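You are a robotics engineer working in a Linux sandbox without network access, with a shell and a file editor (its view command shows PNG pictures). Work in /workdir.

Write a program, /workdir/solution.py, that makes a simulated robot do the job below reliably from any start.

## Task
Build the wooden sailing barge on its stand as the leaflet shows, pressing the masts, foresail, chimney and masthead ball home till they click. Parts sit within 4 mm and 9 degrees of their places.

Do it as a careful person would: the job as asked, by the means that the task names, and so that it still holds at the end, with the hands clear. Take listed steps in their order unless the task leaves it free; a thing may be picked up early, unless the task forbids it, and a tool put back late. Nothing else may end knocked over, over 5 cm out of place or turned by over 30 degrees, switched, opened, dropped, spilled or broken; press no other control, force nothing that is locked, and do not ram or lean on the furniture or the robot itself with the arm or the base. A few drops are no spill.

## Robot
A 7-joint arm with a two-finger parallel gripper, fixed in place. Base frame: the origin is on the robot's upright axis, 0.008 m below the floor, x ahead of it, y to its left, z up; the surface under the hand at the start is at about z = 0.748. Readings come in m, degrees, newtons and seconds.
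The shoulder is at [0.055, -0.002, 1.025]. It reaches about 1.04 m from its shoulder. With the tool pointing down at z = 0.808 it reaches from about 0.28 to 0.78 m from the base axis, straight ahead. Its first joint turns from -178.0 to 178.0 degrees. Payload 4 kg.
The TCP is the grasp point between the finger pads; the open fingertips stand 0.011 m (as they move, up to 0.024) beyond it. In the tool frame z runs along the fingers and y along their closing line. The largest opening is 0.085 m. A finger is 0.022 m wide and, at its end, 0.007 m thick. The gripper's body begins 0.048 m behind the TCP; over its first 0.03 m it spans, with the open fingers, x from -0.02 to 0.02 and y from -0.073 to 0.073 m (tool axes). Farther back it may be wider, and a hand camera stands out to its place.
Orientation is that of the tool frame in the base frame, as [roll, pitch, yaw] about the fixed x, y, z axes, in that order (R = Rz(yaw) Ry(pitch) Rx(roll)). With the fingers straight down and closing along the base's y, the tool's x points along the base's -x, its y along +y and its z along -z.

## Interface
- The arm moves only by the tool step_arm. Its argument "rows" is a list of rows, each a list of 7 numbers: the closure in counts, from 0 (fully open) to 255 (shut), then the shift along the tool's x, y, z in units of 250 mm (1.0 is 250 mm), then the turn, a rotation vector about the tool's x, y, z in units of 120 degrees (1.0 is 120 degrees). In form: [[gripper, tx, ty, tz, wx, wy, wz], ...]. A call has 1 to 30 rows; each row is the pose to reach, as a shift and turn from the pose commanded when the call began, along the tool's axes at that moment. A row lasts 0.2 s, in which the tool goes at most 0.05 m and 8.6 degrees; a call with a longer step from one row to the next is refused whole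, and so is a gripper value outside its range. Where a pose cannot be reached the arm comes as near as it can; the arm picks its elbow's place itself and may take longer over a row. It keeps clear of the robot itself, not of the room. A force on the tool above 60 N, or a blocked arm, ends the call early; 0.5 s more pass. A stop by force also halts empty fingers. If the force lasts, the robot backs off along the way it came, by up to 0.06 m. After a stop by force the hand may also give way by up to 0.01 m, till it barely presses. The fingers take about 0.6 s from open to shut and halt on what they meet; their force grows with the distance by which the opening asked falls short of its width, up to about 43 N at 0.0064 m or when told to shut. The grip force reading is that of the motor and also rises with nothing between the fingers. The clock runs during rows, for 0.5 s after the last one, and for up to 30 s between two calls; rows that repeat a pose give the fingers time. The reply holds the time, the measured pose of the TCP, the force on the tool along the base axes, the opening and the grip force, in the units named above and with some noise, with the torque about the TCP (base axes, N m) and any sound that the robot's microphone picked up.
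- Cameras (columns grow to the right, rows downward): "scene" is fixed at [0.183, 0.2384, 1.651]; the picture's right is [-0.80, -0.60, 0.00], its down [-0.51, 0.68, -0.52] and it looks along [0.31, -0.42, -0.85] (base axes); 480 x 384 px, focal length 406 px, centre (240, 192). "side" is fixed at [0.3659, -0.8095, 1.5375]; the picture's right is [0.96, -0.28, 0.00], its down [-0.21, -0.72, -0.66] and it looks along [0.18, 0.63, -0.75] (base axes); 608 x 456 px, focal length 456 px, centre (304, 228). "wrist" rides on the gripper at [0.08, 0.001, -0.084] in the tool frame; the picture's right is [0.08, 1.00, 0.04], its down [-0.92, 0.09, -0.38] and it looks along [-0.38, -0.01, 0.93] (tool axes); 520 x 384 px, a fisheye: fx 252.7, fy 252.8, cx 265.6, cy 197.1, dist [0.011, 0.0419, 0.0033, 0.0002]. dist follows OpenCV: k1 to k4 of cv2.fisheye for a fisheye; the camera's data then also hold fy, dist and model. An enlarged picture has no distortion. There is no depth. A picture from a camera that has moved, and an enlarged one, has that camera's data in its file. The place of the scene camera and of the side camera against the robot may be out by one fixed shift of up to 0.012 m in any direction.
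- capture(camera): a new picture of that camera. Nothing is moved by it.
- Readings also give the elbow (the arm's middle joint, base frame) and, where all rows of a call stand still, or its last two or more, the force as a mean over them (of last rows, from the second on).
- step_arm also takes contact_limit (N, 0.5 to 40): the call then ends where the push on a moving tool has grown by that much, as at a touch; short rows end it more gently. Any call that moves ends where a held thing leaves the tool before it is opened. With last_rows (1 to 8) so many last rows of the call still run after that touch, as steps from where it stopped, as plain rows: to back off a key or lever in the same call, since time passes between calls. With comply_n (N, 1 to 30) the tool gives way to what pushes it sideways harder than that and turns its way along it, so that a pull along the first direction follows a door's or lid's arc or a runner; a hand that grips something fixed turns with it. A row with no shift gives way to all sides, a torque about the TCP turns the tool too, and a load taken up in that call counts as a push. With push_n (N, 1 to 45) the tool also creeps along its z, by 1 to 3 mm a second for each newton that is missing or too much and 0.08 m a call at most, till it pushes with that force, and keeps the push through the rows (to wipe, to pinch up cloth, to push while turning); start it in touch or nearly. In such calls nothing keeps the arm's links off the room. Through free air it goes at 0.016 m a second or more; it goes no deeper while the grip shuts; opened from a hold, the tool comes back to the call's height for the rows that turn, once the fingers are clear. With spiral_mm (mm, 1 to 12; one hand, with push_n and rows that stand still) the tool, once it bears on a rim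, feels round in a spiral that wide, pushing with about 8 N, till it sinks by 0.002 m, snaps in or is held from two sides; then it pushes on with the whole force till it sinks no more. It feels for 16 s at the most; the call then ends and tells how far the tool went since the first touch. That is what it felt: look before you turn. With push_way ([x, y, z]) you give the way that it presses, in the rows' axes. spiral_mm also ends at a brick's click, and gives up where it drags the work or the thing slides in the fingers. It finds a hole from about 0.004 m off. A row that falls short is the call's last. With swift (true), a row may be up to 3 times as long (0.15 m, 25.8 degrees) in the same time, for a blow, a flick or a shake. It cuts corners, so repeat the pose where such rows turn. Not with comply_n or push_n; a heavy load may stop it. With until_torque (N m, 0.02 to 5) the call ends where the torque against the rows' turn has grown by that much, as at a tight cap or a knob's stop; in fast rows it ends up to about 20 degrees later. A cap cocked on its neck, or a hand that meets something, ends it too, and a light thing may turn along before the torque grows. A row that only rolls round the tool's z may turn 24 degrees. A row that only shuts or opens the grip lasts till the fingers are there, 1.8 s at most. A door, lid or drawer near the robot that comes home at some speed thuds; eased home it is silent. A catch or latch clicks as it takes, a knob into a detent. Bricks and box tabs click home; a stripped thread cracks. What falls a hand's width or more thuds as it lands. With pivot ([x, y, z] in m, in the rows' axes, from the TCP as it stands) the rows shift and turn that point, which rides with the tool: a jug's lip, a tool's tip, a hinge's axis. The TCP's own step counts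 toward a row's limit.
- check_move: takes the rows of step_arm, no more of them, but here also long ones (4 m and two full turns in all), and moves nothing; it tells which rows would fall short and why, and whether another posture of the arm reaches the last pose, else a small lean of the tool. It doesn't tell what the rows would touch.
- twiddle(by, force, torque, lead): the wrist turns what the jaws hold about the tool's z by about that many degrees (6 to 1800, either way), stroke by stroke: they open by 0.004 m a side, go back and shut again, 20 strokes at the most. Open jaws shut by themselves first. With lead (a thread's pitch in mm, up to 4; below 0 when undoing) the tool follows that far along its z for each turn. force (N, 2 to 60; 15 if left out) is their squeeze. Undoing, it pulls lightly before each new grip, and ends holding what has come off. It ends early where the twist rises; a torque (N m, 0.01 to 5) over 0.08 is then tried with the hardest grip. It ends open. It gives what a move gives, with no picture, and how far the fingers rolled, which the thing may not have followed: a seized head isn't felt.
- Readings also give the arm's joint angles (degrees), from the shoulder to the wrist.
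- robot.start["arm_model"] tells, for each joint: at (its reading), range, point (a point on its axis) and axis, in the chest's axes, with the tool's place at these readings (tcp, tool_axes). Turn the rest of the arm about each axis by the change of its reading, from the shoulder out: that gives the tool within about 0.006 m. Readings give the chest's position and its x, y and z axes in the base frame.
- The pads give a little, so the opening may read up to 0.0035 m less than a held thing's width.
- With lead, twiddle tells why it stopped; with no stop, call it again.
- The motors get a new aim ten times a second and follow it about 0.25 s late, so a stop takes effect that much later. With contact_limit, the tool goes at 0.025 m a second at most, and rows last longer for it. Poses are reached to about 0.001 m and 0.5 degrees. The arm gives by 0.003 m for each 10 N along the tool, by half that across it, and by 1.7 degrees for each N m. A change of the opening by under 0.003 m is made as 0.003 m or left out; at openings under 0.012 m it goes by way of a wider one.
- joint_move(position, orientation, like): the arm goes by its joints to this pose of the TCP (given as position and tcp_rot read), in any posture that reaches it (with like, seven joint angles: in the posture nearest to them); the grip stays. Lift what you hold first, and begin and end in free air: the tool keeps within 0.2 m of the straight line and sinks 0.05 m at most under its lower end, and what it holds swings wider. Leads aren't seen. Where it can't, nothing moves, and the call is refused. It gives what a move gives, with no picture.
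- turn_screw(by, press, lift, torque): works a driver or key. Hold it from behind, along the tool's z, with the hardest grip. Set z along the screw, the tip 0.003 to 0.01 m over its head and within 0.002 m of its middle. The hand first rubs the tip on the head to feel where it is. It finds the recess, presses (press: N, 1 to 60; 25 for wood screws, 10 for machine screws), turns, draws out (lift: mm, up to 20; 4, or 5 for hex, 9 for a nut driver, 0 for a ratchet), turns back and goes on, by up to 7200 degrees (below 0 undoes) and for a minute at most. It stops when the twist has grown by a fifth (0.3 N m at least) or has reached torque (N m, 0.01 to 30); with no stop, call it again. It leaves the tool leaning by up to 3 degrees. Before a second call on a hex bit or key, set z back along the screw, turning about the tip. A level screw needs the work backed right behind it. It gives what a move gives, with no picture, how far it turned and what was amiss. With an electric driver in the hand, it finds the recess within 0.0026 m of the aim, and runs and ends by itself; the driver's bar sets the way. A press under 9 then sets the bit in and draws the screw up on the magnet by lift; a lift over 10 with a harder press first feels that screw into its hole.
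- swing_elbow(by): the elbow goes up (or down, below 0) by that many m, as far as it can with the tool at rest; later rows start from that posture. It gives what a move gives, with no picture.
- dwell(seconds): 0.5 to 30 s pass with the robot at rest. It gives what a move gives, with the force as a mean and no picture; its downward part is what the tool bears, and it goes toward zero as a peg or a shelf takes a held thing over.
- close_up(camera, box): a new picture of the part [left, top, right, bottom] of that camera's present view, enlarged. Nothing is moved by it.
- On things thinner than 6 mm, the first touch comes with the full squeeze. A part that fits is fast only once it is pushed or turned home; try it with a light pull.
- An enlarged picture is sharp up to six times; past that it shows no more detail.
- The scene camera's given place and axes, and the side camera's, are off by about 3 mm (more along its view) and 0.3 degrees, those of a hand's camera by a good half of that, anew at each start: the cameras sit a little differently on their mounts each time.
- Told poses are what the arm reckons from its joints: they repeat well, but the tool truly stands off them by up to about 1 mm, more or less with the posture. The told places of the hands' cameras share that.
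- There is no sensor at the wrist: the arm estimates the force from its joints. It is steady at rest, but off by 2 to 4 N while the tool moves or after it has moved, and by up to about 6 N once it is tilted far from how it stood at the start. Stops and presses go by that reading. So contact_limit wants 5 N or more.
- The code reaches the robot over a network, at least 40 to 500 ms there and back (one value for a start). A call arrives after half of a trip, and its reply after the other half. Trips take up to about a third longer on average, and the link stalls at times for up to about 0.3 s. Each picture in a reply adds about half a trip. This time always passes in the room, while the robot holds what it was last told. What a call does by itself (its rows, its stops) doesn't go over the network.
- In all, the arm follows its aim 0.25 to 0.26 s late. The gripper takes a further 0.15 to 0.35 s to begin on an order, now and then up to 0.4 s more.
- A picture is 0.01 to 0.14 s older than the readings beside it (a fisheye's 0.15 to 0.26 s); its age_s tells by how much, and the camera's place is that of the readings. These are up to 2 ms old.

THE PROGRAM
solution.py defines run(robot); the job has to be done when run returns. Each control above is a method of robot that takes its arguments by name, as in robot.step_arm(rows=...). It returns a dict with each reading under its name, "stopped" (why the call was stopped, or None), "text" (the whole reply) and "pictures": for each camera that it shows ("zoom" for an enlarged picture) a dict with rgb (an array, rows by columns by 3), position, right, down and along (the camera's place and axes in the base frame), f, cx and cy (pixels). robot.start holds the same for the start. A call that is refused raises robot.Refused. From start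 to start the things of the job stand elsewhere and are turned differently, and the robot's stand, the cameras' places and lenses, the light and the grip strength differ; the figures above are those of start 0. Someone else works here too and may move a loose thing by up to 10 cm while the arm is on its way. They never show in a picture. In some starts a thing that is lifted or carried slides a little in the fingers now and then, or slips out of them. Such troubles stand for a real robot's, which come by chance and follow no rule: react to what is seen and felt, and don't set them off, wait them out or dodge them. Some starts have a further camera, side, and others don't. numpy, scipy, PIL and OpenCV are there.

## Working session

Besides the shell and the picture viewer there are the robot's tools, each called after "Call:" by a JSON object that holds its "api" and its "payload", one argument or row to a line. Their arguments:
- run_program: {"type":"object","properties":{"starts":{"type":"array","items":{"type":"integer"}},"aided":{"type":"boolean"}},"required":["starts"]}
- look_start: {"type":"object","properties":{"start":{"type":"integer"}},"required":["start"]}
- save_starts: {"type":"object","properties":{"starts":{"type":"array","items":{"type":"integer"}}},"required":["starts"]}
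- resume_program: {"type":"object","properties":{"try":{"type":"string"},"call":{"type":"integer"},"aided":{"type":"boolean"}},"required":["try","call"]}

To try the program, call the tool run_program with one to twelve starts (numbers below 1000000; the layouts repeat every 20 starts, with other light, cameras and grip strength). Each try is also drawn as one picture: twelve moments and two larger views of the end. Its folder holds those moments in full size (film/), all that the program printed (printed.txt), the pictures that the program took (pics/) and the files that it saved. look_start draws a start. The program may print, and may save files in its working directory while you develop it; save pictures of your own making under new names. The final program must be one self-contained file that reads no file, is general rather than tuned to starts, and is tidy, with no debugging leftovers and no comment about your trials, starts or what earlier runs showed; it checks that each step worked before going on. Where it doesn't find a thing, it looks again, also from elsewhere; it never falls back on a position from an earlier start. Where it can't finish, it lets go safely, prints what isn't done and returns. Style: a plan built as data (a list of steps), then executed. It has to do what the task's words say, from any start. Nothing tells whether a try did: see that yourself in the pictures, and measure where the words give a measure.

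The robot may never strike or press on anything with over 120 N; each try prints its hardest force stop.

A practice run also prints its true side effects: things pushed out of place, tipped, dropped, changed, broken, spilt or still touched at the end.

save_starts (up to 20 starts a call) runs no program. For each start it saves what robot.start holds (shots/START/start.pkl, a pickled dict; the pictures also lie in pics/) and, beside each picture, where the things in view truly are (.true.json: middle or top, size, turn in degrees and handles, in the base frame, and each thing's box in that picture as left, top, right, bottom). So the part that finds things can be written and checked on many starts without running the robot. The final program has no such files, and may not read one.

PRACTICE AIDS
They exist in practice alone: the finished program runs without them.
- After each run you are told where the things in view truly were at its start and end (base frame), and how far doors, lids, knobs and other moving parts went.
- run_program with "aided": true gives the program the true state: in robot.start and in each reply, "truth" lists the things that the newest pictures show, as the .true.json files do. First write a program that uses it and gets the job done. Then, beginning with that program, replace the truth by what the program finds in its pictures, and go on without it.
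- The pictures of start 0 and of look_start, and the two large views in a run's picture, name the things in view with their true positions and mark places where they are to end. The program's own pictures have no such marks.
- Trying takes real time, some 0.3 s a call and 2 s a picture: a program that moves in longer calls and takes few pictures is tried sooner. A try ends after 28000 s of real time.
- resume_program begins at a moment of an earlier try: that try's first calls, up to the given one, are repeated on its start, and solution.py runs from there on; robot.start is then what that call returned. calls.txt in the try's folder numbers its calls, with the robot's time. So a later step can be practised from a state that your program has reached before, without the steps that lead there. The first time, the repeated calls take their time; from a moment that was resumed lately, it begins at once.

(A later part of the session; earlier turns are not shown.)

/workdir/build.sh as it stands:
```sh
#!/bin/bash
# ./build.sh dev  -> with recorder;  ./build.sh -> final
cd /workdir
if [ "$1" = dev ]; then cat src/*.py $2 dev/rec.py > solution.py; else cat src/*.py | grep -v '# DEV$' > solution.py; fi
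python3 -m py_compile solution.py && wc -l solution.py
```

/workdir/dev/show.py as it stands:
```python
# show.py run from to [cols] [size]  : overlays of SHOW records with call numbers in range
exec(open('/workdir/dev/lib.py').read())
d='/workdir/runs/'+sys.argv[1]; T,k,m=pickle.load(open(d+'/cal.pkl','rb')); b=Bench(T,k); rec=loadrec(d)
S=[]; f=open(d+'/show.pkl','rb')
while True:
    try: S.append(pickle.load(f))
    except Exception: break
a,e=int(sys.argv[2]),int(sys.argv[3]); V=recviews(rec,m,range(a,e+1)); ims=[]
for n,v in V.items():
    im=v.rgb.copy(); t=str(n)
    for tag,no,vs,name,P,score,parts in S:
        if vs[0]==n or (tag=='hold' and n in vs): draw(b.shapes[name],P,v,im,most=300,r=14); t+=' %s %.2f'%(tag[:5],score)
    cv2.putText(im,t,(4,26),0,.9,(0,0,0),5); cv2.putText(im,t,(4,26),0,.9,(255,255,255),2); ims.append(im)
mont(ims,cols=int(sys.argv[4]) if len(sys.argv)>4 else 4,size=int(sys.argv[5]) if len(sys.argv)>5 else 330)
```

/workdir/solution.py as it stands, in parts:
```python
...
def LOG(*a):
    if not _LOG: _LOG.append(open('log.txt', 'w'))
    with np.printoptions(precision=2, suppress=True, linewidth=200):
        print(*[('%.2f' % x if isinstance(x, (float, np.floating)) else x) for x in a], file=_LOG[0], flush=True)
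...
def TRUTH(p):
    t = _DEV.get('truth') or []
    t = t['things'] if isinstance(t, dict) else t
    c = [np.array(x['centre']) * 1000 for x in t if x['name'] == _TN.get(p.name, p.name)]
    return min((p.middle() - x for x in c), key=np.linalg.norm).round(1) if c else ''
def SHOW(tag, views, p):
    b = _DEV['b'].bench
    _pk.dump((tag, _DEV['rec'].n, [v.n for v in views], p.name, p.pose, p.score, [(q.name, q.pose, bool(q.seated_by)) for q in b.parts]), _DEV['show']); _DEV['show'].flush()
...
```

View /workdir/pics/a.png

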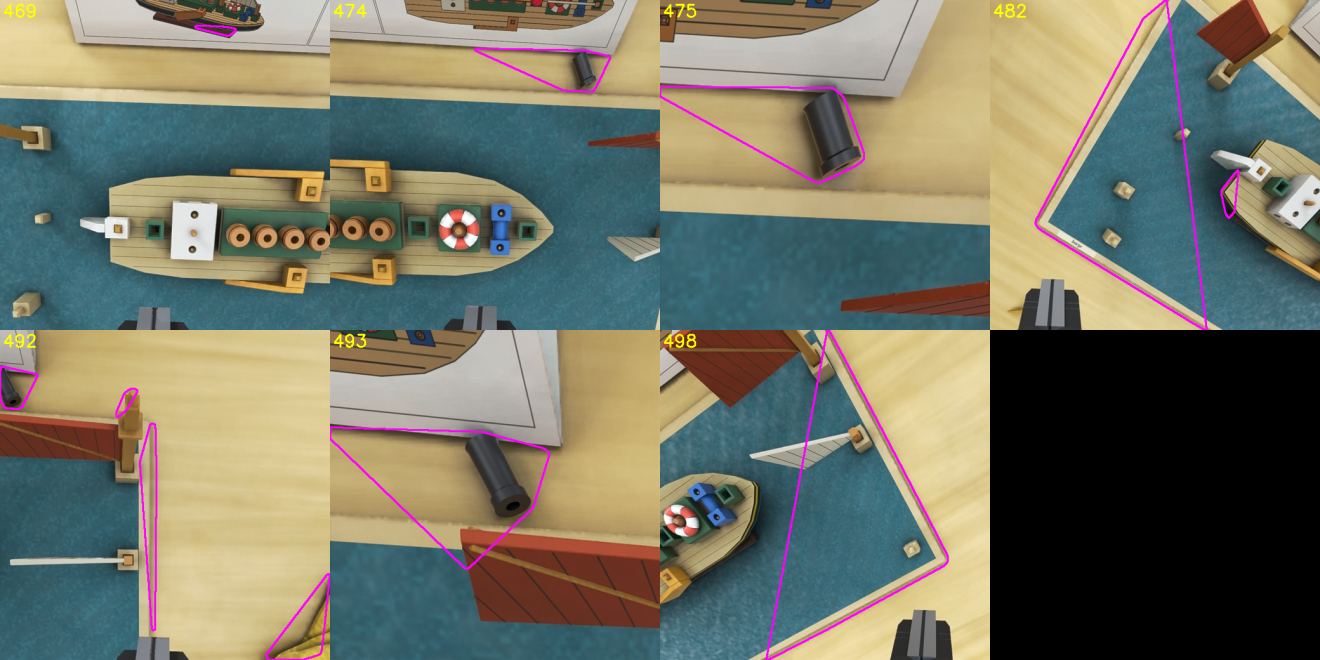

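```bash
cd /workdir && cp /tmp/src_049/g_grasp.py src/g_grasp.py && diff -r src /tmp/src_049 | grep -c '^[<>]'; cat src/a_geometry.py src/b_kit.py
```

```text
21
"""Builds the wooden sailing barge on its stand, in the order of the leaflet.

Every piece has a small edge model that is fitted to the hand camera's pictures.
Lengths are in millimetres and angles in degrees; poses are 4 x 4 matrices in the base frame.
"""
import contextlib
import copy
import functools
import itertools
from collections import Counter, namedtuple

import cv2
import numpy as np
from scipy.spatial import ConvexHull, cKDTree
from scipy.spatial.transform import Rotation

# ---------------------------------------------------------------- poses

X, Y, Z = np.eye(3)


def unit(v):
    v = np.asarray(v, float)
    return v / np.maximum(np.linalg.norm(v, axis=-1, keepdims=True), 1e-9)


def turn(axis, degrees):
    return cv2.Rodrigues(unit(axis) * np.radians(degrees))[0]


def turn_vector(rotation):
    return Rotation.from_matrix(rotation).as_rotvec(degrees=True)


def angle(a, b):
    return np.degrees(np.arccos(np.clip(unit(a) @ unit(b), -1, 1)))


def turn_onto(a, b):
    axis = np.cross(a, b)
    if np.linalg.norm(axis) < 1e-9:
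        axis = np.cross(a, X if abs(unit(a)[0]) < 0.9 else Y)
    return turn(axis, angle(a, b))


def pose(position=(0, 0, 0), rotation=np.eye(3)):
    T = np.zeros(np.shape(rotation)[:-2] + (4, 4))
    T[..., :3, :3], T[..., :3, 3], T[..., 3, 3] = rotation, position, 1
    return T


def inverse(T):
    return pose(-T[:3, :3].T @ T[:3, 3], T[:3, :3].T)


def apply(T, points):
    return np.asarray(points, float) @ T[:3, :3].T + T[:3, 3]


def shifted(T, shift):
    return pose(T[:3, 3] + shift, T[:3, :3])


def turned_about(T, point, rotation):
    return pose(point + rotation @ (T[:3, 3] - point), rotation @ T[:3, :3])


def apart(A, B):
    """The distance and the angle between two poses."""
    return np.linalg.norm(A[:3, 3] - B[:3, 3]), np.linalg.norm(turn_vector(A[:3, :3].T @ B[:3, :3]))


def between(A, B, share):
    first, last = Rotation.from_matrix(A[:3, :3]), Rotation.from_matrix(B[:3, :3])
    return pose(A[:3, 3] + share * (B[:3, 3] - A[:3, 3]), (first * (first.inv() * last) ** share).as_matrix())


# ---------------------------------------------------------------- shapes

Piece = namedtuple("Piece", "rings colour kind")


def oblong(x0, x1, y0, y1):
    return np.array([(x0, y0), (x1, y0), (x1, y1), (x0, y1)], float)


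def square(side, x=0.0, y=0.0):
    return oblong(-side / 2, side / 2, -side / 2, side / 2) + (x, y)


def circle(diameter, x=0.0, y=0.0, sides=20):
    a = np.arange(sides) * 2 * np.pi / sides
    return np.c_[np.cos(a), np.sin(a)] * diameter / 2 + (x, y)


def at_height(outline, z):
    return np.c_[outline, np.full(len(outline), float(z))]


def stack(colour, *levels, kind="solid"):
    """A convex solid through outlines at rising heights."""
    return Piece(np.array([at_height(outline, z) for outline, z in levels]), colour, kind)


def prism(colour, outline, z0, z1):
    return stack(colour, (outline, z0), (outline, z1))


def turned(colour, *profile):
    """A solid of revolution through pairs of diameter and height."""
    return stack(colour, *[(circle(diameter), z) for diameter, z in profile])


def plate(colour, outline, y0, y1):
    """An upright plate with a convex outline in x and z."""
    return Piece(np.array([[(x, y, z) for x, z in outline] for y in (y0, y1)], float), colour, "solid")


def peg(shape, width, tip, x, y, z0, z1, taper):
    return stack("wood", (shape(width, x, y), z0), (shape(width, x, y), z1 - taper), (shape(tip, x, y), z1))


def mouth(outline, z):
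    """The rim of a hole in a level face."""
    return Piece(at_height(outline, z)[None], None, "mark")


def porthole(diameter, x, y, z):
    return Piece(at_height(circle(diameter, x, z), y)[None][..., [0, 2, 1]], None, "mark")


def piece_faces(piece):
    """Outward normals of a piece's side faces (band, side, 3) and of its two ends."""
    rings = piece.rings
    ahead = np.roll(rings, -1, axis=1)
    sides = unit(np.cross(ahead[1:] - rings[:-1], rings[1:] - ahead[:-1]))
    end = unit(np.cross(rings[0], ahead[0]).sum(0))
    if piece.kind == "solid" and end @ (rings[-1].mean(0) - rings[0].mean(0)) < 0:
        sides, end = -sides, -end
    return sides, end


def piece_edges(piece):
    """Rows of start, end and the normals of the two faces that meet in an edge."""
    rings = piece.rings
    ahead = np.roll(rings, -1, axis=1)
    sides, end = piece_faces(piece)
    cap = np.broadcast_to(end, rings[:1].shape)
    if piece.kind == "mark":
        return np.stack([rings, ahead, cap, -cap], 2).reshape(-1, 4, 3)
    bands = np.concatenate([-cap, sides, cap] if piece.kind == "solid" else [sides[-1:], sides, sides[-1:]])
    around = np.stack([rings, ahead, bands[:-1], bands[1:]], 2)
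    along = np.stack([rings[:-1], rings[1:], sides, np.roll(sides, 1, axis=1)], 2)
    return np.concatenate([around, along]).reshape(-1, 4, 3)


def piece_skin(piece, spacing):
    """Points spread over a piece's surface, with their normals."""
    rings = piece.rings
    ahead = np.roll(rings, -1, axis=1)
    sides, end = piece_faces(piece)
    corners = [np.stack([rings[:-1], ahead[:-1], ahead[1:]], 2), np.stack([rings[:-1], ahead[1:], rings[1:]], 2)]
    normals = [sides, sides]
    for k, sign in ((0, -1), (-1, 1)) if piece.kind == "solid" else ():
        corners.append(np.stack([rings[k], ahead[k], np.broadcast_to(rings[k].mean(0), rings[k].shape)], 1)[None])
        normals.append(np.broadcast_to(sign * end, rings[:1].shape))
    corners, normals = np.concatenate(corners).reshape(-1, 3, 3), np.concatenate(normals).reshape(-1, 3)
    legs = corners[:, 1:] - corners[:, :1]
    area = np.cumsum(np.linalg.norm(np.cross(legs[:, 0], legs[:, 1]), axis=1) / 2)
    count = np.arange(int(area[-1] / spacing ** 2) + 1)
    face = np.searchsorted(area, (count + 0.5) / len(count) * area[-1])
    share = (0.5 + count[:, None] * (0.7548777, 0.5698403)) % 1
    share = np.where(share.sum(1, keepdims=True) > 1, 1 - share, share)
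    return corners[face, 0] + np.einsum("nk,nkj->nj", share, legs[face]), normals[face]


def thinned(points, cell):
    """The first of the points in each cell of a grid."""
    return points[np.unique(np.floor(points / cell) @ (1, 1e3, 1e6), return_index=True)[1]]


class Shape:
    """A rigid thing made of pieces: its edges for fitting and its skin for colours and collisions."""

    def __init__(self, pieces, scale=1.0, spacing=1.0):
        self.pieces = [p._replace(rings=p.rings * scale) for p in pieces]
        self.edges = np.concatenate([piece_edges(p) for p in self.pieces])
        start, end, first, second = self.edges.transpose(1, 0, 2)
        count = np.maximum(1, np.round(np.linalg.norm(end - start, axis=1) / spacing)).astype(int)
        self.edge_of = np.repeat(np.arange(len(count)), count)
        self.share = np.concatenate([(np.arange(n) + 0.5) / n for n in count])[:, None]
        self.dots = start[self.edge_of] + self.share * (end - start)[self.edge_of]
        self.tangents = unit(end - start)[self.edge_of]
        self.lengths = (np.linalg.norm(end - start, axis=1) / count)[self.edge_of]
        self.sharp = (first * second).sum(1) < np.cos(np.radians(35))
        bodies = [p for p in self.pieces if p.kind != "mark"]
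        self.solids = [p.rings.reshape(-1, 3) for p in bodies]
        self.walls = [np.unique(ConvexHull(p.rings.reshape(-1, 3)).equations.round(4), axis=0)
                      for p in bodies if p.kind == "solid"]
        self.corners = np.concatenate(self.solids)
        self.middle = (self.corners.min(0) + self.corners.max(0)) / 2
        self.radius = np.linalg.norm(self.corners - self.middle, axis=1).max()
        skins = [piece_skin(p, 2.0 * spacing) for p in bodies]
        skin, normals = (np.concatenate(a) for a in zip(*skins))
        colours = np.concatenate([[p.colour] * len(s[0]) for p, s in zip(bodies, skins)])
        outside = ~self.contains(skin + 0.3 * normals)
        self.skin, self.normals, self.colours = skin[outside], normals[outside], colours[outside]
        self.cloud = thinned(np.concatenate([self.corners, self.dots[self.sharp[self.edge_of]], self.skin]), 3.5)
        self.boxes = np.array([np.c_[solid.min(0), solid.max(0)] for solid in self.solids])

    def contains(self, points, margin=0.0):
        inside = np.zeros(len(points), bool)
        for walls in self.walls:
            inside |= (points @ walls[:, :3].T + walls[:, 3]).max(1) < margin
        return inside

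    def hides(self, points, eye, margin=-0.15):
        """Which of the points this shape hides from the eye; all in the shape's own frame."""
        hidden = np.zeros(len(points), bool)
        for walls in self.walls:
            here = walls[:, :3] @ points.T + walls[:, 3:] - margin
            rate = (walls[:, :3] @ eye + walls[:, 3] - margin)[:, None] - here + 1e-9
            crossing = -here / rate
            hidden |= np.where(rate < 0, crossing, 0).max(0, initial=0) < np.where(rate > 0, crossing, 1).min(0)
        return hidden

    def visible_dots(self, eye, most=400):
        """Indices of edge dots that show from the eye, evenly spread along the edges."""
        sight = unit(eye - self.edges[:, 0])
        first, second = (self.edges[:, 2] * sight).sum(1), (self.edges[:, 3] * sight).sum(1)
        outline = (first > 0) != (second > 0)
        index = np.flatnonzero((outline | (self.sharp & (np.minimum(first, second) > 0.08)))[self.edge_of])
        run = np.cumsum(self.lengths[index])
        index = index[np.unique(np.searchsorted(run, (np.arange(most) + 0.5) / most * run[-1]))]
        return index[~self.hides(self.dots[index], eye)]


# ---------------------------------------------------------------- the kit and the plan
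# The hull's frame has its origin on the deck, x towards the bow and y to port. A seated part has the
# same axes, with its origin at the foot of its hole or post. The kit's true size is measured on the hull.

WATER, TABLE, STAND = -49.6, -58.3, 104.0
BOARD, RIM = (-342.5, 326.0, -199.8, 123.6), 10.4
HOLDERS = {"main mast": (303, 76.7, 21.7), "foresail": (303, -9.5, 19.7), "small mast": (-243, 76.7, 19.7)}
ROUND = 24

Grip = namedtuple("Grip", "axis box cost", defaults=[0.0])
Design = namedtuple("Design", "pieces turns lead grips drops", defaults=[(0,)])
Step = namedtuple("Step", "part host place clicks")


def hull_pieces():
    side = [(-166, 34.5), (-132.45, 44.1), (-94.2, 47.95), (78.25, 47.95), (111.75, 42.2), (137.6, 30.65),
            (157, 16.1), (169, 3)]
    deck = np.array([(x, -y) for x, y in side] + side[::-1])
    pieces = [stack("wood", (deck * (0.9, 0.8), -30), (deck, 0))]
    for x, y in ((-155.4, 0), (11.16, 38.3), (11.16, -38.3)):
        pieces.append(peg(square, 6.78, 3.27, x, y, 0, 19.2, 2.83))
    for (x, height), y in itertools.product(((-88.36, 19.24), (118.38, 17.3)), (-15.3, 15.3)):
        pieces.append(peg(circle, 5.63, 2.47, x, y, 0, height, 3.7))
    for x, outer, inner in ((-122.83, 16, 10.85), (45.63, 17.9, 12.77), (143.28, 16, 10.85)):
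        pieces += [prism("green", square(outer, x), 0, 17.3), mouth(square(inner, x), 17.3)]
    for x0, x1 in ((-58.15, 24.96), (67.21, 96.75)):
        foot, top = oblong(x0, x1, -16.66, 16.66), oblong(x0 + 1.9, x1 - 1.9, -14.75, 14.75)
        pieces.append(stack("wood", (foot, 0), (foot, 3.65), (top, 6.9)))
    return pieces


def board_pieces():
    """The board first, then the hull's stand, the masts' holders and the bare posts."""
    pieces = [prism("wood", oblong(*BOARD), TABLE, WATER), prism("wood", oblong(-STAND, STAND, -46, 46), WATER, -40)]
    pieces += [prism("wood", square(side, x, y), WATER, WATER + 23) for x, y, side in HOLDERS.values()]
    pieces.append(prism("wood", square(7.7, -243), WATER, WATER + 30))
    for x, y, offset in ((-264.5, -96, 4), (-242, -158, 0), (293.5, -158, 0)):
        pieces += [prism("wood", square(16, x, y), WATER, WATER + 34),
                   peg(square, 6.75, 3.3, x + offset, y, WATER + 34, WATER + 52, 2.8)]
    return pieces + [mouth(oblong(*np.add(BOARD, (RIM, -RIM, RIM, -RIM))), WATER)]


def leeboard(side):
    blade = [(8.53, 14.58), (-8.94, 14.58), (-63.02, -2.51), (-66.65, -13.62), (-57.52, -26.41), (8.53, 1.91)]
    inner, joint, outer = side * np.array([-8.55, 10.45, 16.15])
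    return Design([prism("wood", oblong(-8.53, 8.53, *sorted((inner, joint))), 0, 14.87), mouth(square(7.56), 14.87),
                   mouth(square(9.2), 0), plate("wood", blade, joint, outer)], 1, 19.2,
                  [Grip(Y, (-8.5, 8.5, inner, outer, 0, 14.8)), Grip(X, (-8.53, 8.53, inner, joint, 0, 14.8), 0.2),
                   Grip(turn(Y, -20.4) @ Z, (-40, -8, joint, outer, -2.9, 18.0), 0.5)])


def mast_grips(side, z0, z1, axes=(X, Y)):
    return [Grip(axis, (-side / 2, side / 2, -side / 2, side / 2, z0, z1)) for axis in axes]


def corner_grips(z):
    """A thin mast that has fallen over can be pinched with the fingertips' corners."""
    return [Grip(X, (-3.85, 3.85, *span, z - 3, z + 3), 3.0) for span in ((0.3, 3.85), (-3.85, -0.3))]


# turns: in how many turns about z a part looks alike. lead: how far it slides to its seat.
# drops: how far short of its seat it may be let go.
# A grip closes along its axis on two faces of its box, which is turned with a slanting axis.
KIT = {
    "port leeboard": leeboard(1),
    "starboard leeboard": leeboard(-1),
    "rudder": Design(
        [prism("white", oblong(-11.86, 8.56, -8.56, 8.56), 0, 14.9), mouth(square(7.5), 14.9), mouth(square(9.2), 0),
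         plate("white", [(-12, -28.47), (-12, 14.54), (-19.08, 14.54), (-41.93, -13.89), (-41.93, -28.47)], -3.73, 3.73)],
        1, 19.2, [Grip(Y, (-11.8, 8.5, -8.56, 8.56, 0, 14.9)), Grip(X, (-41.93, -12, -3.7, 3.7, -28.4, -13.9), 0.5),
                  Grip(Z, (-11.8, 8.5, -8.5, 8.5, 0, 14.9))]),
    "windlass": Design(
        [prism("blue", oblong(-8.52, 8.52, *span), 0, 18.82) for span in ((8.75, 21.9), (-21.9, -8.75))]
        + [plate("blue", circle(13.37, 0, 10.85), -8.75, 8.75)]
        + [mouth(circle(width, 0, y), z) for y in (-15.3, 15.3) for width, z in ((8.6, 0), (7.07, 18.82))],
        2, 17.3, [Grip(Y, (-8.5, 8.5, -21.9, 21.9, 0, 18.8)), Grip(X, (-8.52, 8.52, 8.8, 21.9, 0, 18.8), 0.3)]),
    "short hatch cover": Design(
        [prism("green", oblong(-18.9, 18.9, -20.78, 20.78), 0, 15.05), mouth(oblong(-15.5, 15.5, -17.4, 17.4), 0),
         peg(circle, 12.26, 5.57, 0, 0, 15.05, 27.87, 7.25)],
        2, 6.9, [Grip(axis, (-18.9, 18.9, -20.78, 20.78, 0, 15)) for axis in (X, Y)]),
    "long hatch cover": Design(
        [prism("green", oblong(-45.62, 45.62, -20.76, 20.76), 0, 15), mouth(oblong(-42.2, 42.2, -17.4, 17.4), 0)]
        + [peg(circle, 5.67, 2.5, 22.6 * k, 0, 15, 28.7, 3.45) for k in (-1.5, -0.5, 0.5, 1.5)],
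        2, 6.9, [Grip(Y, (x - 15, x + 15, -20.76, 20.76, 0, 15)) for x in (0, 25)] + [Grip(Z, (-12, 12, 13, 20.7, 0, 15), 0.5)]),
    "deck cabin": Design(
        [prism("white", oblong(-19.07, 19.07, -24.84, 24.84), 0, 20.42), peg(circle, 5.64, 2.54, 0, 0, 20.42, 31.24, 3.64)]
        + [mouth(circle(width, 0, y), z) for y in (-15.33, 15.33) for width, z in ((8.5, 0), (6.94, 20.42))]
        + [porthole(8.2, x, y, 10.8) for x in (-9.58, 9.58) for y in (-24.84, 24.84)],
        2, 19.2, [Grip(axis, (-19.07, 19.07, -24.84, 24.84, 0, 20.4)) for axis in (X, Y)]),
    "barrel": Design(
        [turned("wood", (15.83, 0), (18.64, 4.6), (19.13, 11.5), (18.64, 18.4), (15.83, 23.02)),
         turned("black", (17.8, 2.9), (18.73, 4.78)), turned("black", (18.73, 18.24), (17.8, 20.12)),
         mouth(circle(8.4), 0), mouth(circle(6.8), 23.02)],
        ROUND, 13.7, [Grip(Y, (-2, 2, -9.55, 9.55, 5, 18)), Grip(Z, (-7, 7, -6, 6, 0, 23.02), 0.5)], (0, 5.5)),
    "lifebuoy": Design(
        [Piece(np.array([at_height(circle(24.44 + 10.6 * np.cos(a), sides=24), 5.3 + 5.3 * np.sin(a))
                         for a in np.linspace(0, 2 * np.pi, 17)]), "striped", "ring")],
        ROUND, 12.8, [Grip(Y, (-2, 2, -17.5, 17.5, 2, 8.6))]),
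    "chimney": Design(
        [prism("black", circle(13.47), 0, 22.16), prism("black", circle(16.35), 22.16, 26.04),
         mouth(circle(8.1), 0), mouth(circle(6.54), 26.04)],
        ROUND, 10.8, [Grip(Y, (-2, 2, -8.17, 8.17, 14, 26)), Grip(Z, (-7, 7, -6, 6, 0, 26.04), 0.5)]),
    "foresail": Design(
        [prism("wood", square(7.67), 0, 44),
         plate("white", [(-3.8, 33.45), (-3.8, 43.3), (-81.35, 121.6), (-74.5, 35.3)], -1.82, 1.82)],
        1, 17.3, mast_grips(7.67, 24, 44, [Y]) + mast_grips(7.67, 15, 33, [X]) + corner_grips(24)
        + [Grip(Y, (-42, -24, -1.82, 1.82, 44, 62), 1.5), Grip(Y, (-77, -59, -1.82, 1.82, 78, 96), 1.8)]),
    "main mast": Design(
        [prism("wood", square(9.6), 0, 124.6), prism("wood", square(15.24), 124.6, 127.5),
         prism("wood", square(7.72), 127.5, 160.9), peg(circle, 5.75, 2.6, 0, 0, 160.9, 172, 3.66),
         plate("rust", [(-4.8, 44.9), (-4.8, 121), (-84.3, 128.6), (-107.2, 42.9)], -1.84, 1.84)],
        1, 17.3, mast_grips(7.72, 130, 160) + mast_grips(9.6, 85, 115, [Y]) + mast_grips(9.6, 26, 44, [X])),
    "small mast": Design(
        [prism("wood", square(7.71), 0, 100),
         plate("rust", [(-3.85, 37.9), (-3.85, 87.3), (-44.1, 102.6), (-57.5, 35.9)], -1.84, 1.84)],
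        1, 17.3, mast_grips(7.71, 72, 100, [Y]) + mast_grips(7.71, 88, 100, [X]) + mast_grips(7.71, 19, 37, [X])
        + corner_grips(28) + corner_grips(97)),
    "topsail": Design(
        [prism("wood", square(15.13), 0, 33), mouth(square(8.52), 33), mouth(square(10.1), 0),
         plate("ochre", [(-7.56, 33), (-81.8, 6.44), (-7.56, 1.08)], -1.82, 1.82)],
        1, 44.5, mast_grips(15.13, 8, 33, [Y]) + [Grip(X, (-7.56, 7.56, *span, 16, 24), 1.5) for span in ((4.5, 7.5), (-7.5, -4.5))]
        + [Grip(Z, (-7.5, 7.5, -7.5, 7.5, 0, 33)), Grip(Y, (-40, -22, -1.82, 1.82, 6, 22), 2.5),
           Grip(Y, (-58, -40, -1.82, 1.82, 5, 16), 3.0)]),
    "masthead ball": Design(
        [turned("red", (13, 0), (18.2, 3.9), (18.8, 8.6), (16.6, 13.35), (13.9, 15.8), (9.9, 17.7), (4.9, 18.8)),
         mouth(circle(8), 0)],
        ROUND, 8.0, [Grip(Y, (-2, 2, -9.4, 9.4, 2, 12))]),
}

PLAN = [
    Step("port leeboard", "hull", (11.16, 38.3, 0), False),
    Step("starboard leeboard", "hull", (11.16, -38.3, 0), False),
    Step("rudder", "hull", (-155.4, 0, 0), False),
    Step("windlass", "hull", (118.38, 0, 0), False),
    Step("short hatch cover", "hull", (81.98, 0, 0), False),
    Step("long hatch cover", "hull", (-16.6, 0, 0), False),
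    Step("deck cabin", "hull", (-88.36, 0, 0), False),
    Step("barrel", "long hatch cover", (-33.9, 0, 15), False),
    Step("barrel", "long hatch cover", (-11.3, 0, 15), False),
    Step("barrel", "long hatch cover", (11.3, 0, 15), False),
    Step("barrel", "long hatch cover", (33.9, 0, 15), False),
    Step("lifebuoy", "short hatch cover", (0, 0, 15.05), False),
    Step("chimney", "deck cabin", (0, 0, 20.42), True),
    Step("foresail", "hull", (143.28, 0, 0), True),
    Step("main mast", "hull", (45.63, 0, 0), True),
    Step("small mast", "hull", (-122.83, 0, 0), True),
    Step("topsail", "main mast", (0, 0, 127.5), False),
    Step("masthead ball", "main mast", (0, 0, 164), True),
]
```

```bash
cd /workdir && sed -n 70,201p src/c_vision.py; grep -n "TROUBLE" runs/049_start*/log.txt | grep -v 163 | cut -c1-140
```

```text
            keep[test] = ~other.hides(apply(inverse(at), points[test]), apply(inverse(at), view.eye))
    return keep


def match_edges(shape, T, view, reach, most=400, blockers=()):
    """Looks across each visible model edge, up to reach mm, for the likeliest edge in the picture."""
    index = shape.visible_dots(apply(inverse(T), view.eye), most)
    points = apply(T, shape.dots[index])
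    keep = in_sight(points, view, blockers)
    index, points = index[keep], points[keep]
    if len(index) < 5:
        return None
    pixels = view.project(points)
    along = unit(view.project(points + 0.1 * shape.tangents[index] @ T[:3, :3].T) - pixels)
    normal = along[:, ::-1] * (1, -1)
    span = int(np.clip(reach * view.zoom_at(points.mean(0)), 3, 40))
    steps = np.arange(-span - 2, span + 3)
    grid = (pixels[:, None, None] + steps[:, None] * normal[:, None, None]
            + np.array([-2, 0, 2])[:, None, None] * along[:, None, None]).astype(np.float32)
    strips = cv2.remap(view.smooth, grid.reshape(len(index), -1, 2), None, cv2.INTER_LINEAR,
                       borderMode=cv2.BORDER_REPLICATE).reshape(len(index), 3, -1, 3)
    profile = strips.mean(1)
    change = (profile[:, 2:] - profile[:, :-2]) / 2
    across = np.linalg.norm(change, axis=2)
    aslant = np.linalg.norm(strips[:, 2, 2:-2] - strips[:, 0, 2:-2], axis=2) / 4
    middle = across[:, 1:-1]
    peak = (middle >= across[:, :-2]) & (middle >= across[:, 2:]) & (aslant < 0.45 * middle + 0.3)
    merit = np.where(peak, middle / (middle + 6.0), 0) * np.exp(-0.8 * (steps[2:-2] / span) ** 2)
    rows, best = np.arange(len(index)), merit.argmax(1)
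    before, top, after = (across[rows, best + k] for k in range(3))
    miss = best - span + np.clip((before - after) / (2 * (before - 2 * top + after) - 1e-6), -0.5, 0.5)
    strength = np.where(peak[rows, best] & view.shows(pixels + miss[:, None] * normal), top, 0)
    return Match(index, normal, (pixels * normal).sum(1) + miss, strength,
                 np.sign(change[rows, best].sum(1)), miss)


def edge_errors(shape, T, view, match):
    """The matched dots, their distances from their picture edges, and how those grow as the dots move."""
    points = apply(T, shape.dots[match.index])
    local = (points - view.eye) @ view.camera[:3, :3]
    flat = local[:, :2] / local[:, 2:]
    error = ((flat * view.f + view.centre) * match.normal).sum(1) - match.offset
    slope = np.c_[match.normal, -(flat * match.normal).sum(1)] * view.f / local[:, 2:]
    return points, error, slope @ view.camera[:3, :3].T


def edge_weights(match, error, tolerance):
    return match.strength ** 2 / (match.strength ** 2 + 6.0) / (1 + (error / tolerance) ** 2) ** 2


def trust(shift, tilt, axes=np.eye(3)):
    """How firmly a pose is known beforehand: spreads in mm and degrees along and about the given axes."""
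    weight = np.zeros((6, 6))
    weight[:3, :3] = axes / np.square(np.broadcast_to(shift, 3)) @ axes.T
    weight[3:, 3:] = axes / np.square(np.radians(np.broadcast_to(tilt, 3))) @ axes.T
    return weight


def fit_pose(shape, T, views, prior, reaches=(3.0, 1.5, 0.8), anchor=None, pivot=None, most=300, blockers=()):
    """Moves a shape till its edges lie on those of the pictures; the prior ties it to the anchor pose."""
    anchor = T if anchor is None else anchor
    pivot = shape.middle if pivot is None else pivot
    for reach in reaches:
        matches = [(view, match_edges(shape, T, view, reach, most, blockers)) for view in views]
        for narrowing in (1.0, 0.6, 0.35):
            centre = apply(T, pivot)
            away = np.r_[centre - apply(anchor, pivot), cv2.Rodrigues(T[:3, :3] @ anchor[:3, :3].T)[0].ravel()]
            matrix, pull = prior.copy(), prior @ away
            for view, match in matches:
                if match is not None:
                    points, error, slope = edge_errors(shape, T, view, match)
                    tolerance = max(1.2, reach * narrowing * view.zoom_at(centre))
                    weight = edge_weights(match, error, tolerance) * min(1, 60 / len(error)) / tolerance
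                    rows = np.c_[slope, np.cross(points - centre, slope)]
                    matrix += rows.T * weight @ rows
                    pull += rows.T @ (weight * error)
            step = -np.linalg.solve(matrix, pull)
            T = shifted(turned_about(T, centre, cv2.Rodrigues(step[3:])[0]), step[:3])
    return T


def edge_support(shape, T, views, blockers=()):
    """The share of a shape's visible edges that the pictures bear out."""
    found = []
    for view in views:
        match = match_edges(shape, T, view, 0.6, 300, blockers)
        if match is not None:
            tolerance = max(1.3, 0.45 * view.zoom_at(apply(T, shape.middle)))
            found.append(match.strength ** 2 / (match.strength ** 2 + 3.0) * np.exp(-(match.miss / tolerance) ** 4))
    return float(np.concatenate(found).mean()) if found else 0.0


class EdgeChart:
    """For each of twelve directions, how near every pixel is to a picture edge that runs that way."""

    def __init__(self, view, spread):
        self.view = view
        across, down = (cv2.Sobel(view.smooth, cv2.CV_32F, *order) for order in ((1, 0), (0, 1)))
        edges = cv2.Canny(np.int16(across), np.int16(down), 18, 40, L2gradient=True) > 0
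        heading = np.arctan2(2 * (across * down).sum(2), (across ** 2 - down ** 2).sum(2)) / (2 * np.pi) * 12
        self.nearness = np.array([
            np.exp(-(cv2.distanceTransform(np.uint8(~(edges & (abs((heading - k + 6) % 12 - 6) < 1.3))),
                                           cv2.DIST_L2, 3).clip(0, 5 * spread) / spread) ** 2) for k in range(12)])
        self.nearness[:, view.covered > 0] = 0.3
        self.nearness = np.uint8(self.nearness * 255)

    def scores(self, shape, T, shifts, most):
        """How near a shape's edges come to the picture's, for each of some shifts."""
        view = self.view
        index = shape.visible_dots(apply(inverse(T), view.eye), most)
        points = apply(T, shape.dots[index])
        pixels = view.project(points)
        along = view.project(points + 0.1 * shape.tangents[index] @ T[:3, :3].T) - pixels
        heading = np.rint(np.arctan2(along[:, 0], -along[:, 1]) / np.pi * 12).astype(int) % 12
        middle = apply(T, shape.middle)
        cells, offsets = (np.rint(p).astype(int) @ (1, view.size[0])
                          for p in (pixels, view.project(middle + shifts) - view.project(middle)))
        nearness = self.nearness.take((cells + heading * view.size.prod())[:, None] + offsets, mode="clip")
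        return nearness.sum(0) / 255 / max(len(index), 1)


def foremost(trials, count=None):
    """The best of some pairs of score and pose, in falling order."""
    return sorted(trials, key=lambda trial: -trial[0])[:count]


def best_shift(charts, shape, T, shifts, most=90):
    """The score and pose of the shift that brings a shape's edges nearest to those of some pictures."""
    scores = np.mean([chart.scores(shape, T, shifts, most) for chart in charts], 0)
    return scores.max(), shifted(T, shifts[scores.argmax()])


runs/049_start161/log.txt:464:TROUBLE barrel the fingers did not close on it squarely
runs/049_start161/log.txt:551:TROUBLE barrel it is no longer where it was
runs/049_start164/log.txt:408:TROUBLE barrel the fingers did not close on it squarely
runs/049_start164/log.txt:413:TROUBLE barrel it is no longer where it was
runs/049_start168/log.txt:745:TROUBLE foresail it has slid too far in the fingers
runs/049_start168/log.txt:955:TROUBLE small mast it does not sit in the fingers as it should
```

```bash
cd /workdir && sed -n 735,746p runs/049_start168/log.txt | cut -c1-190; sed -n 946,956p runs/049_start168/log.txt | cut -c1-190; sed -n 458,465p runs/049_start161/log.txt | cut -c1-190; ./build.sh && grep -n -i "LOG(\|SHOW(\|DEV\|TRUTH\|open(\|pickle" solution.py | head; python3 -m pyflakes solution.py 2>&1 | head; df -h /workdir | tail -1; rm -rf /tmp/src_050; cp -r src /tmp/src_050
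```

```text
  #473 step_arm 3  t 967.00 [ 714.4 -340.7  875.5] F [-1.9, 1.3, 0.6] op 15.8 j [-3, 66, 33, 42, 8, 67, 99] mean force: [-1.73, 1.07, 0.34]
  #474 step_arm 3  t 968.40 [ 714.8 -348.5  863.2] F [-2.5, 0.7, -0.7] op 15.8 j [-4, 68, 33, 41, 8, 67, 98] mean force: [-2.49, 0.55, -0.78]
  #475 step_arm 13 {'contact_limit': 6} t 971.70 [ 713.7 -367.4  839.4] F [-1.6, 0.6, 0.2] op 15.8 j [-5, 70, 35, 41, 6, 64, 99] mean force: [-1.69, 0.73, 0.15]
  #476 step_arm 3  t 973.50 [ 713.5 -367.8  839.2] F [-0.5, 0.3, 0.1] op 4.0 j [-5, 70, 35, 41, 6, 64, 99] mean force: [-0.74, 0.27, -0.05]
  #477 step_arm 5  t 975.20 [ 713.6 -367.4  851.6] F [-1.5, -0.3, -1.3] op 4.0 j [-5, 70, 35, 40, 6, 65, 100] mean force: [-1.46, -0.25, -1.04]
  #478 step_arm 4  t 976.80 [ 713.2 -367.7  871.5] F [-2.3, 0.8, -2.2] op 4.0 j [-5, 68, 35, 39, 6, 67, 101] mean force: [-2.18, 0.79, -2.01]
  #479 close_up wrist
  #480 close_up scene
watch [-0.02 -0.39 -0.22]
hold foresail [0.59, 0.17] [134, 204] 0.83 slid [19.25 -0.25 24.83] turned [-0.04  0.48  0.09] vs truth 
TROUBLE foresail it has slid too far in the fingers
  #481 swing_elbow 0 {'by': 0.3} t 980.00 [ 713.3 -367.8  871.5] F [-1.9, 1.2, -1.2] op 4.0 j [-12, 66, 9, 39, 32, 70, 91] out of reach, approached as far as the arm can: row 1
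line_up [ 1.27  0.37 -0.51] 0.70
  #594 step_arm 11 {'contact_limit': 6} t 1193.00 [738.7 -12.  928.2] F [-1.5, -0.8, 1.5] op 7.9 j [8, 43, 18, 69, -15, 51, 8] stopped in row 10: the force on the tool changed by as much as 
  #595 step_arm 5 {'contact_limit': 6} t 1194.70 [739.  -12.5 928.1] F [-1.0, -0.7, 0.9] op 7.9 j [8, 43, 18, 69, -15, 50, 8] stopped in row 4: the force on the tool changed by as much as wa
  #596 step_arm 5 {'contact_limit': 9} t 1196.50 [739.6 -12.6 928. ] F [-0.7, -0.6, 7.3] op 7.9 j [8, 43, 18, 69, -15, 50, 8] mean force: [-0.75, -0.64, 7.38]
  #597 step_arm 5 {'contact_limit': 12} t 1198.20 [739.4 -12.1 927.6] F [-0.3, -0.8, 13.2] op 7.9 j [9, 43, 18, 70, -14, 50, 8] mean force: [-0.52, -0.59, 13.2]
  #598 close_up wrist
  #599 close_up scene
watch [-0.14  0.12  0.03]
hold small mast [0.18, 0.76] [154, 159] 0.51 slid [0.2  0.28 0.13] turned [-0.34 -0.86  0.1 ] vs truth 
TROUBLE small mast it does not sit in the fingers as it should
  #600 step_arm 8  t 1201.70 [826.1 104.1 896.8] F [-0.6, -0.2, 0.1] op 7.9 j [15, 62, 20, 35, -14, 67, -8] mean force: [-0.16, -0.89, -0.55]
  #301 step_arm 3  t 494.20 [ 459.1 -108.   817. ] F [-0.4, 0.1, -1.2] op 31.6 j [-13, 32, 4, 111, -3, 36, -64] mean force: [-0.37, 0.1, -1.17]
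  #302 step_arm 3  t 495.40 [ 459.1 -108.8  802.3] F [-0.4, 1.0, -0.3] op 31.6 j [-12, 34, 4, 112, -4, 34, -65] mean force: [-0.34, 0.7, -0.61]
  #303 step_arm 13 {'contact_limit': 6} t 498.50 [ 459.2 -109.4  771.9] F [-0.1, -0.4, -1.4] op 31.6 j [-13, 38, 4, 113, -4, 29, -64] mean force: [-0.1, -0.43, -1.4]
  #304 step_arm 3  t 500.10 [ 459.2 -109.4  772. ] F [-0.1, -0.4, -1.3] op 0.0 j [-13, 38, 4, 113, -4, 29, -64] mean force: [-0.12, -0.39, -1.34]
  #305 step_arm 3  t 501.90 [ 459.2 -109.4  771.9] F [-0.1, -0.4, -1.3] op 32.0 j [-13, 38, 4, 113, -4, 29, -64] mean force: [-0.12, -0.4, -1.33]
  #306 step_arm 6  t 503.60 [ 459.2 -109.2  817.1] F [1.4, 0.1, -1.3] op 32.0 j [-12, 32, 5, 111, -4, 37, -64] mean force: [1.38, 0.14, -1.08]
TROUBLE barrel the fingers did not close on it squarely
  #307 step_arm 3  t 505.60 [ 459.  -109.3  817. ] F [0.9, -0.7, -1.6] op 85.2 j [-12, 33, 5, 111, -4, 37, -64] mean force: [1.03, -0.48, -1.59]
2329 solution.py
1700:    def is_open(view):
python3.13: No module named pyflakes
/dev/vda        252G  6.0G   76G   8% /
```

```bash
cd /workdir && python3 dev/show.py 049_start168 590 599 3 400; sed -n 956,990p runs/049_start168/log.txt | cut -c1-150 | grep -v "close_up"
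```

```text
  #600 step_arm 8  t 1201.70 [826.1 104.1 896.8] F [-0.6, -0.2, 0.1] op 7.9 j [15, 62, 20, 35, -14, 67, -8] mean force: [-0.16, -0.89, -0.55]
  #601 step_arm 6  t 1203.60 [825.8 103.8 977.8] F [0.0, -0.9, -0.6] op 7.9 j [13, 62, 19, 20, -13, 82, -9] mean force: [-0.3, -0.79, 0.02]
  #602 step_arm 18  t 1208.00 [ 456.4   53.9 1029.9] F [0.5, -1.0, 1.1] op 7.9 j [34, 2, 23, 110, 6, 51, -18] mean force: [0.01, -1.01, 0.91]
  #603 joint_move 0  t 1210.20 [ 456.7   54.  1031.4] F [0.2, 0.0, -0.7] op 7.9 j [7, 14, 0, 93, 0, 73, -11]
  #604 step_arm 14  t 1213.90 [827.9 104.2 911.6] F [-0.3, -0.6, 0.2] op 7.9 j [10, 60, 3, 36, 3, 66, -13] mean force: [-0.02, -1.02, -0.46]
watch [0. 0. 0.]
hold small mast [0.19, 0.69] [182, 190] 0.54 slid [ 0.56  0.32 -1.38] turned [-0.84  1.39 -0.26] vs truth 
  #607 step_arm 26  t 1221.20 [ 390.9 -371.7  901.1] F [-0.5, 0.4, 0.3] op 7.9 j [-62, 27, -5, 104, -21, 39, 72] mean force: [-0.46, -0.06, -0.23]
  #608 step_arm 16 {'contact_limit': 6} t 1225.10 [ 391.  -372.1  861.6] F [0.0, -0.9, 0.3] op 7.9 j [-63, 31, -7, 106, -23, 32, 74] mean force: [-0.2
  #609 step_arm 3  t 1226.90 [ 391.1 -372.1  861.7] F [-0.3, -1.4, 0.6] op 19.4 j [-63, 31, -7, 107, -23, 32, 74] mean force: [-0.22, -1.32, 0.46]
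  #610 step_arm 6  t 1228.80 [ 375.4 -370.7  904.5] F [0.0, -1.2, 0.6] op 19.4 j [-64, 26, -6, 106, -22, 39, 73] mean force: [-0.01, -1.05, 0.59]
  #611 step_arm 3  t 1231.00 [ 375.4 -370.7  904.5] F [0.1, -1.4, 0.7] op 85.3 j [-64, 26, -6, 106, -22, 39, 73] mean force: [0.17, -1.31, 0.63]
  #612 step_arm 8  t 1233.40 [ 295.4 -359.4  885.2] F [0.7, -1.1, 1.2] op 85.3 j [-92, 29, -18, 115, -38, 40, 110] mean force: [0.47, -1.09, 0.69]
recognise small mast 1 score 0.93 moved [ -2.24  -8.1  -20.05] axis 33.7 up [0.56 0.   0.83] other 0.08 vs truth 
  #614 step_arm 17  t 1238.50 [ 399.4 -338.1  864.1] F [-0.4, 0.2, 1.5] op 85.3 j [-34, 30, 1, 108, 28, 36, 98] mean force: [-0.44, 0.12, 0.99]
recognise small mast 2 score 0.86 moved [-0.25 -0.02  0.1 ] axis 0.1 up [0.55 0.   0.83] other 0.00 vs truth 
take small mast cost 1.19 width 7.92 opening 19.92 polar [-46. 488. 821. -14. -12. 131.] put [ -1. 685. 894.  15.  -0.  89.] axis [0. 1. 0.] tip [-3. 
  #616 step_arm 3  t 1241.70 [ 398.8 -337.6  863.3] F [-1.4, -0.5, 1.0] op 20.2 j [-34, 30, 1, 108, 28, 36, 97] mean force: [-1.28, -0.44, 0.83]
  #617 step_arm 3  t 1243.10 [ 398.8 -343.7  849.5] F [-1.1, -0.1, -0.3] op 20.2 j [-34, 32, 1, 108, 28, 34, 97] mean force: [-0.99, -0.3, -0.24]
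  #618 step_arm 12 {'contact_limit': 6} t 1246.20 [ 397.1 -352.7  821.2] F [-0.6, -0.2, 1.3] op 20.2 j [-35, 35, 2, 108, 30, 30, 96] mean force: [-0.7
  #619 step_arm 3  t 1248.00 [ 397.2 -352.7  821.4] F [-0.8, 0.0, 1.4] op 7.9 j [-35, 35, 2, 108, 30, 30, 96] mean force: [-0.72, -0.15, 1.23]
  #620 step_arm 5  t 1249.70 [ 397.4 -353.   833.1] F [-0.8, -0.5, -0.6] op 7.9 j [-35, 34, 2, 108, 29, 32, 97] mean force: [-0.96, -0.54, -0.84]
  #621 step_arm 4  t 1251.30 [ 397.6 -352.2  853.4] F [-1.7, -1.1, 0.9] op 7.9 j [-36, 32, 0, 107, 28, 35, 99] mean force: [-1.54, -0.57, 0.52]
watch [0. 0. 0.]
hold small mast [0.8, 0.61] [156, 113] 0.76 slid [ 0.15 -0.29  0.15] turned [ 0.27 -0.03  0.32] vs truth 
  #624 step_arm 18  t 1256.80 [744.8 -18.1 929.4] F [-0.4, -1.0, 0.0] op 7.9 j [-12, 63, -18, 27, 1, 91, 91] mean force: [-0.02, -1.3, 0.24]
host hull [0.98 0.9  0.9 ] [ 0.18 -0.11 -0.  ] boat [ 1.02 -0.5  -0.01]
```

View /workdir/pics/a.png

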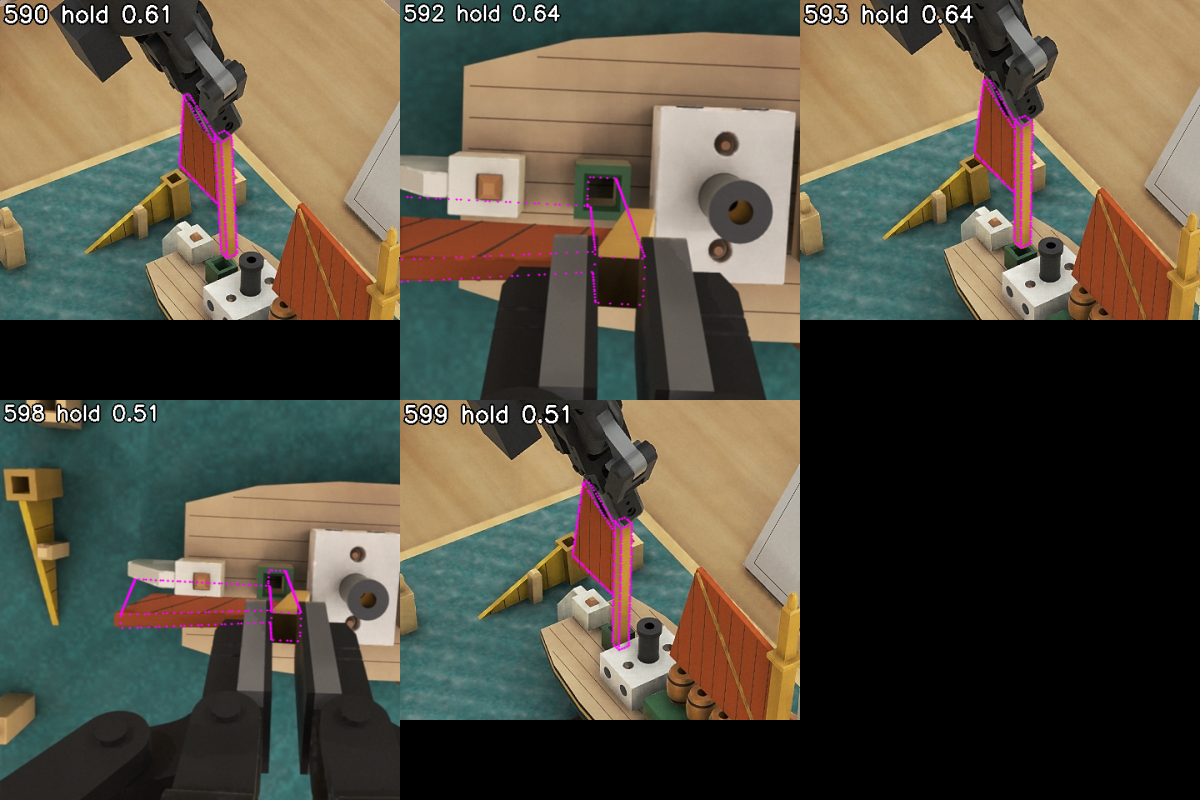

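```bash
cd /workdir && ./build.sh && grep -c "LOG(\|SHOW(\|DEV\|TRUTH" solution.py
```

```text
2329 solution.py
0
```

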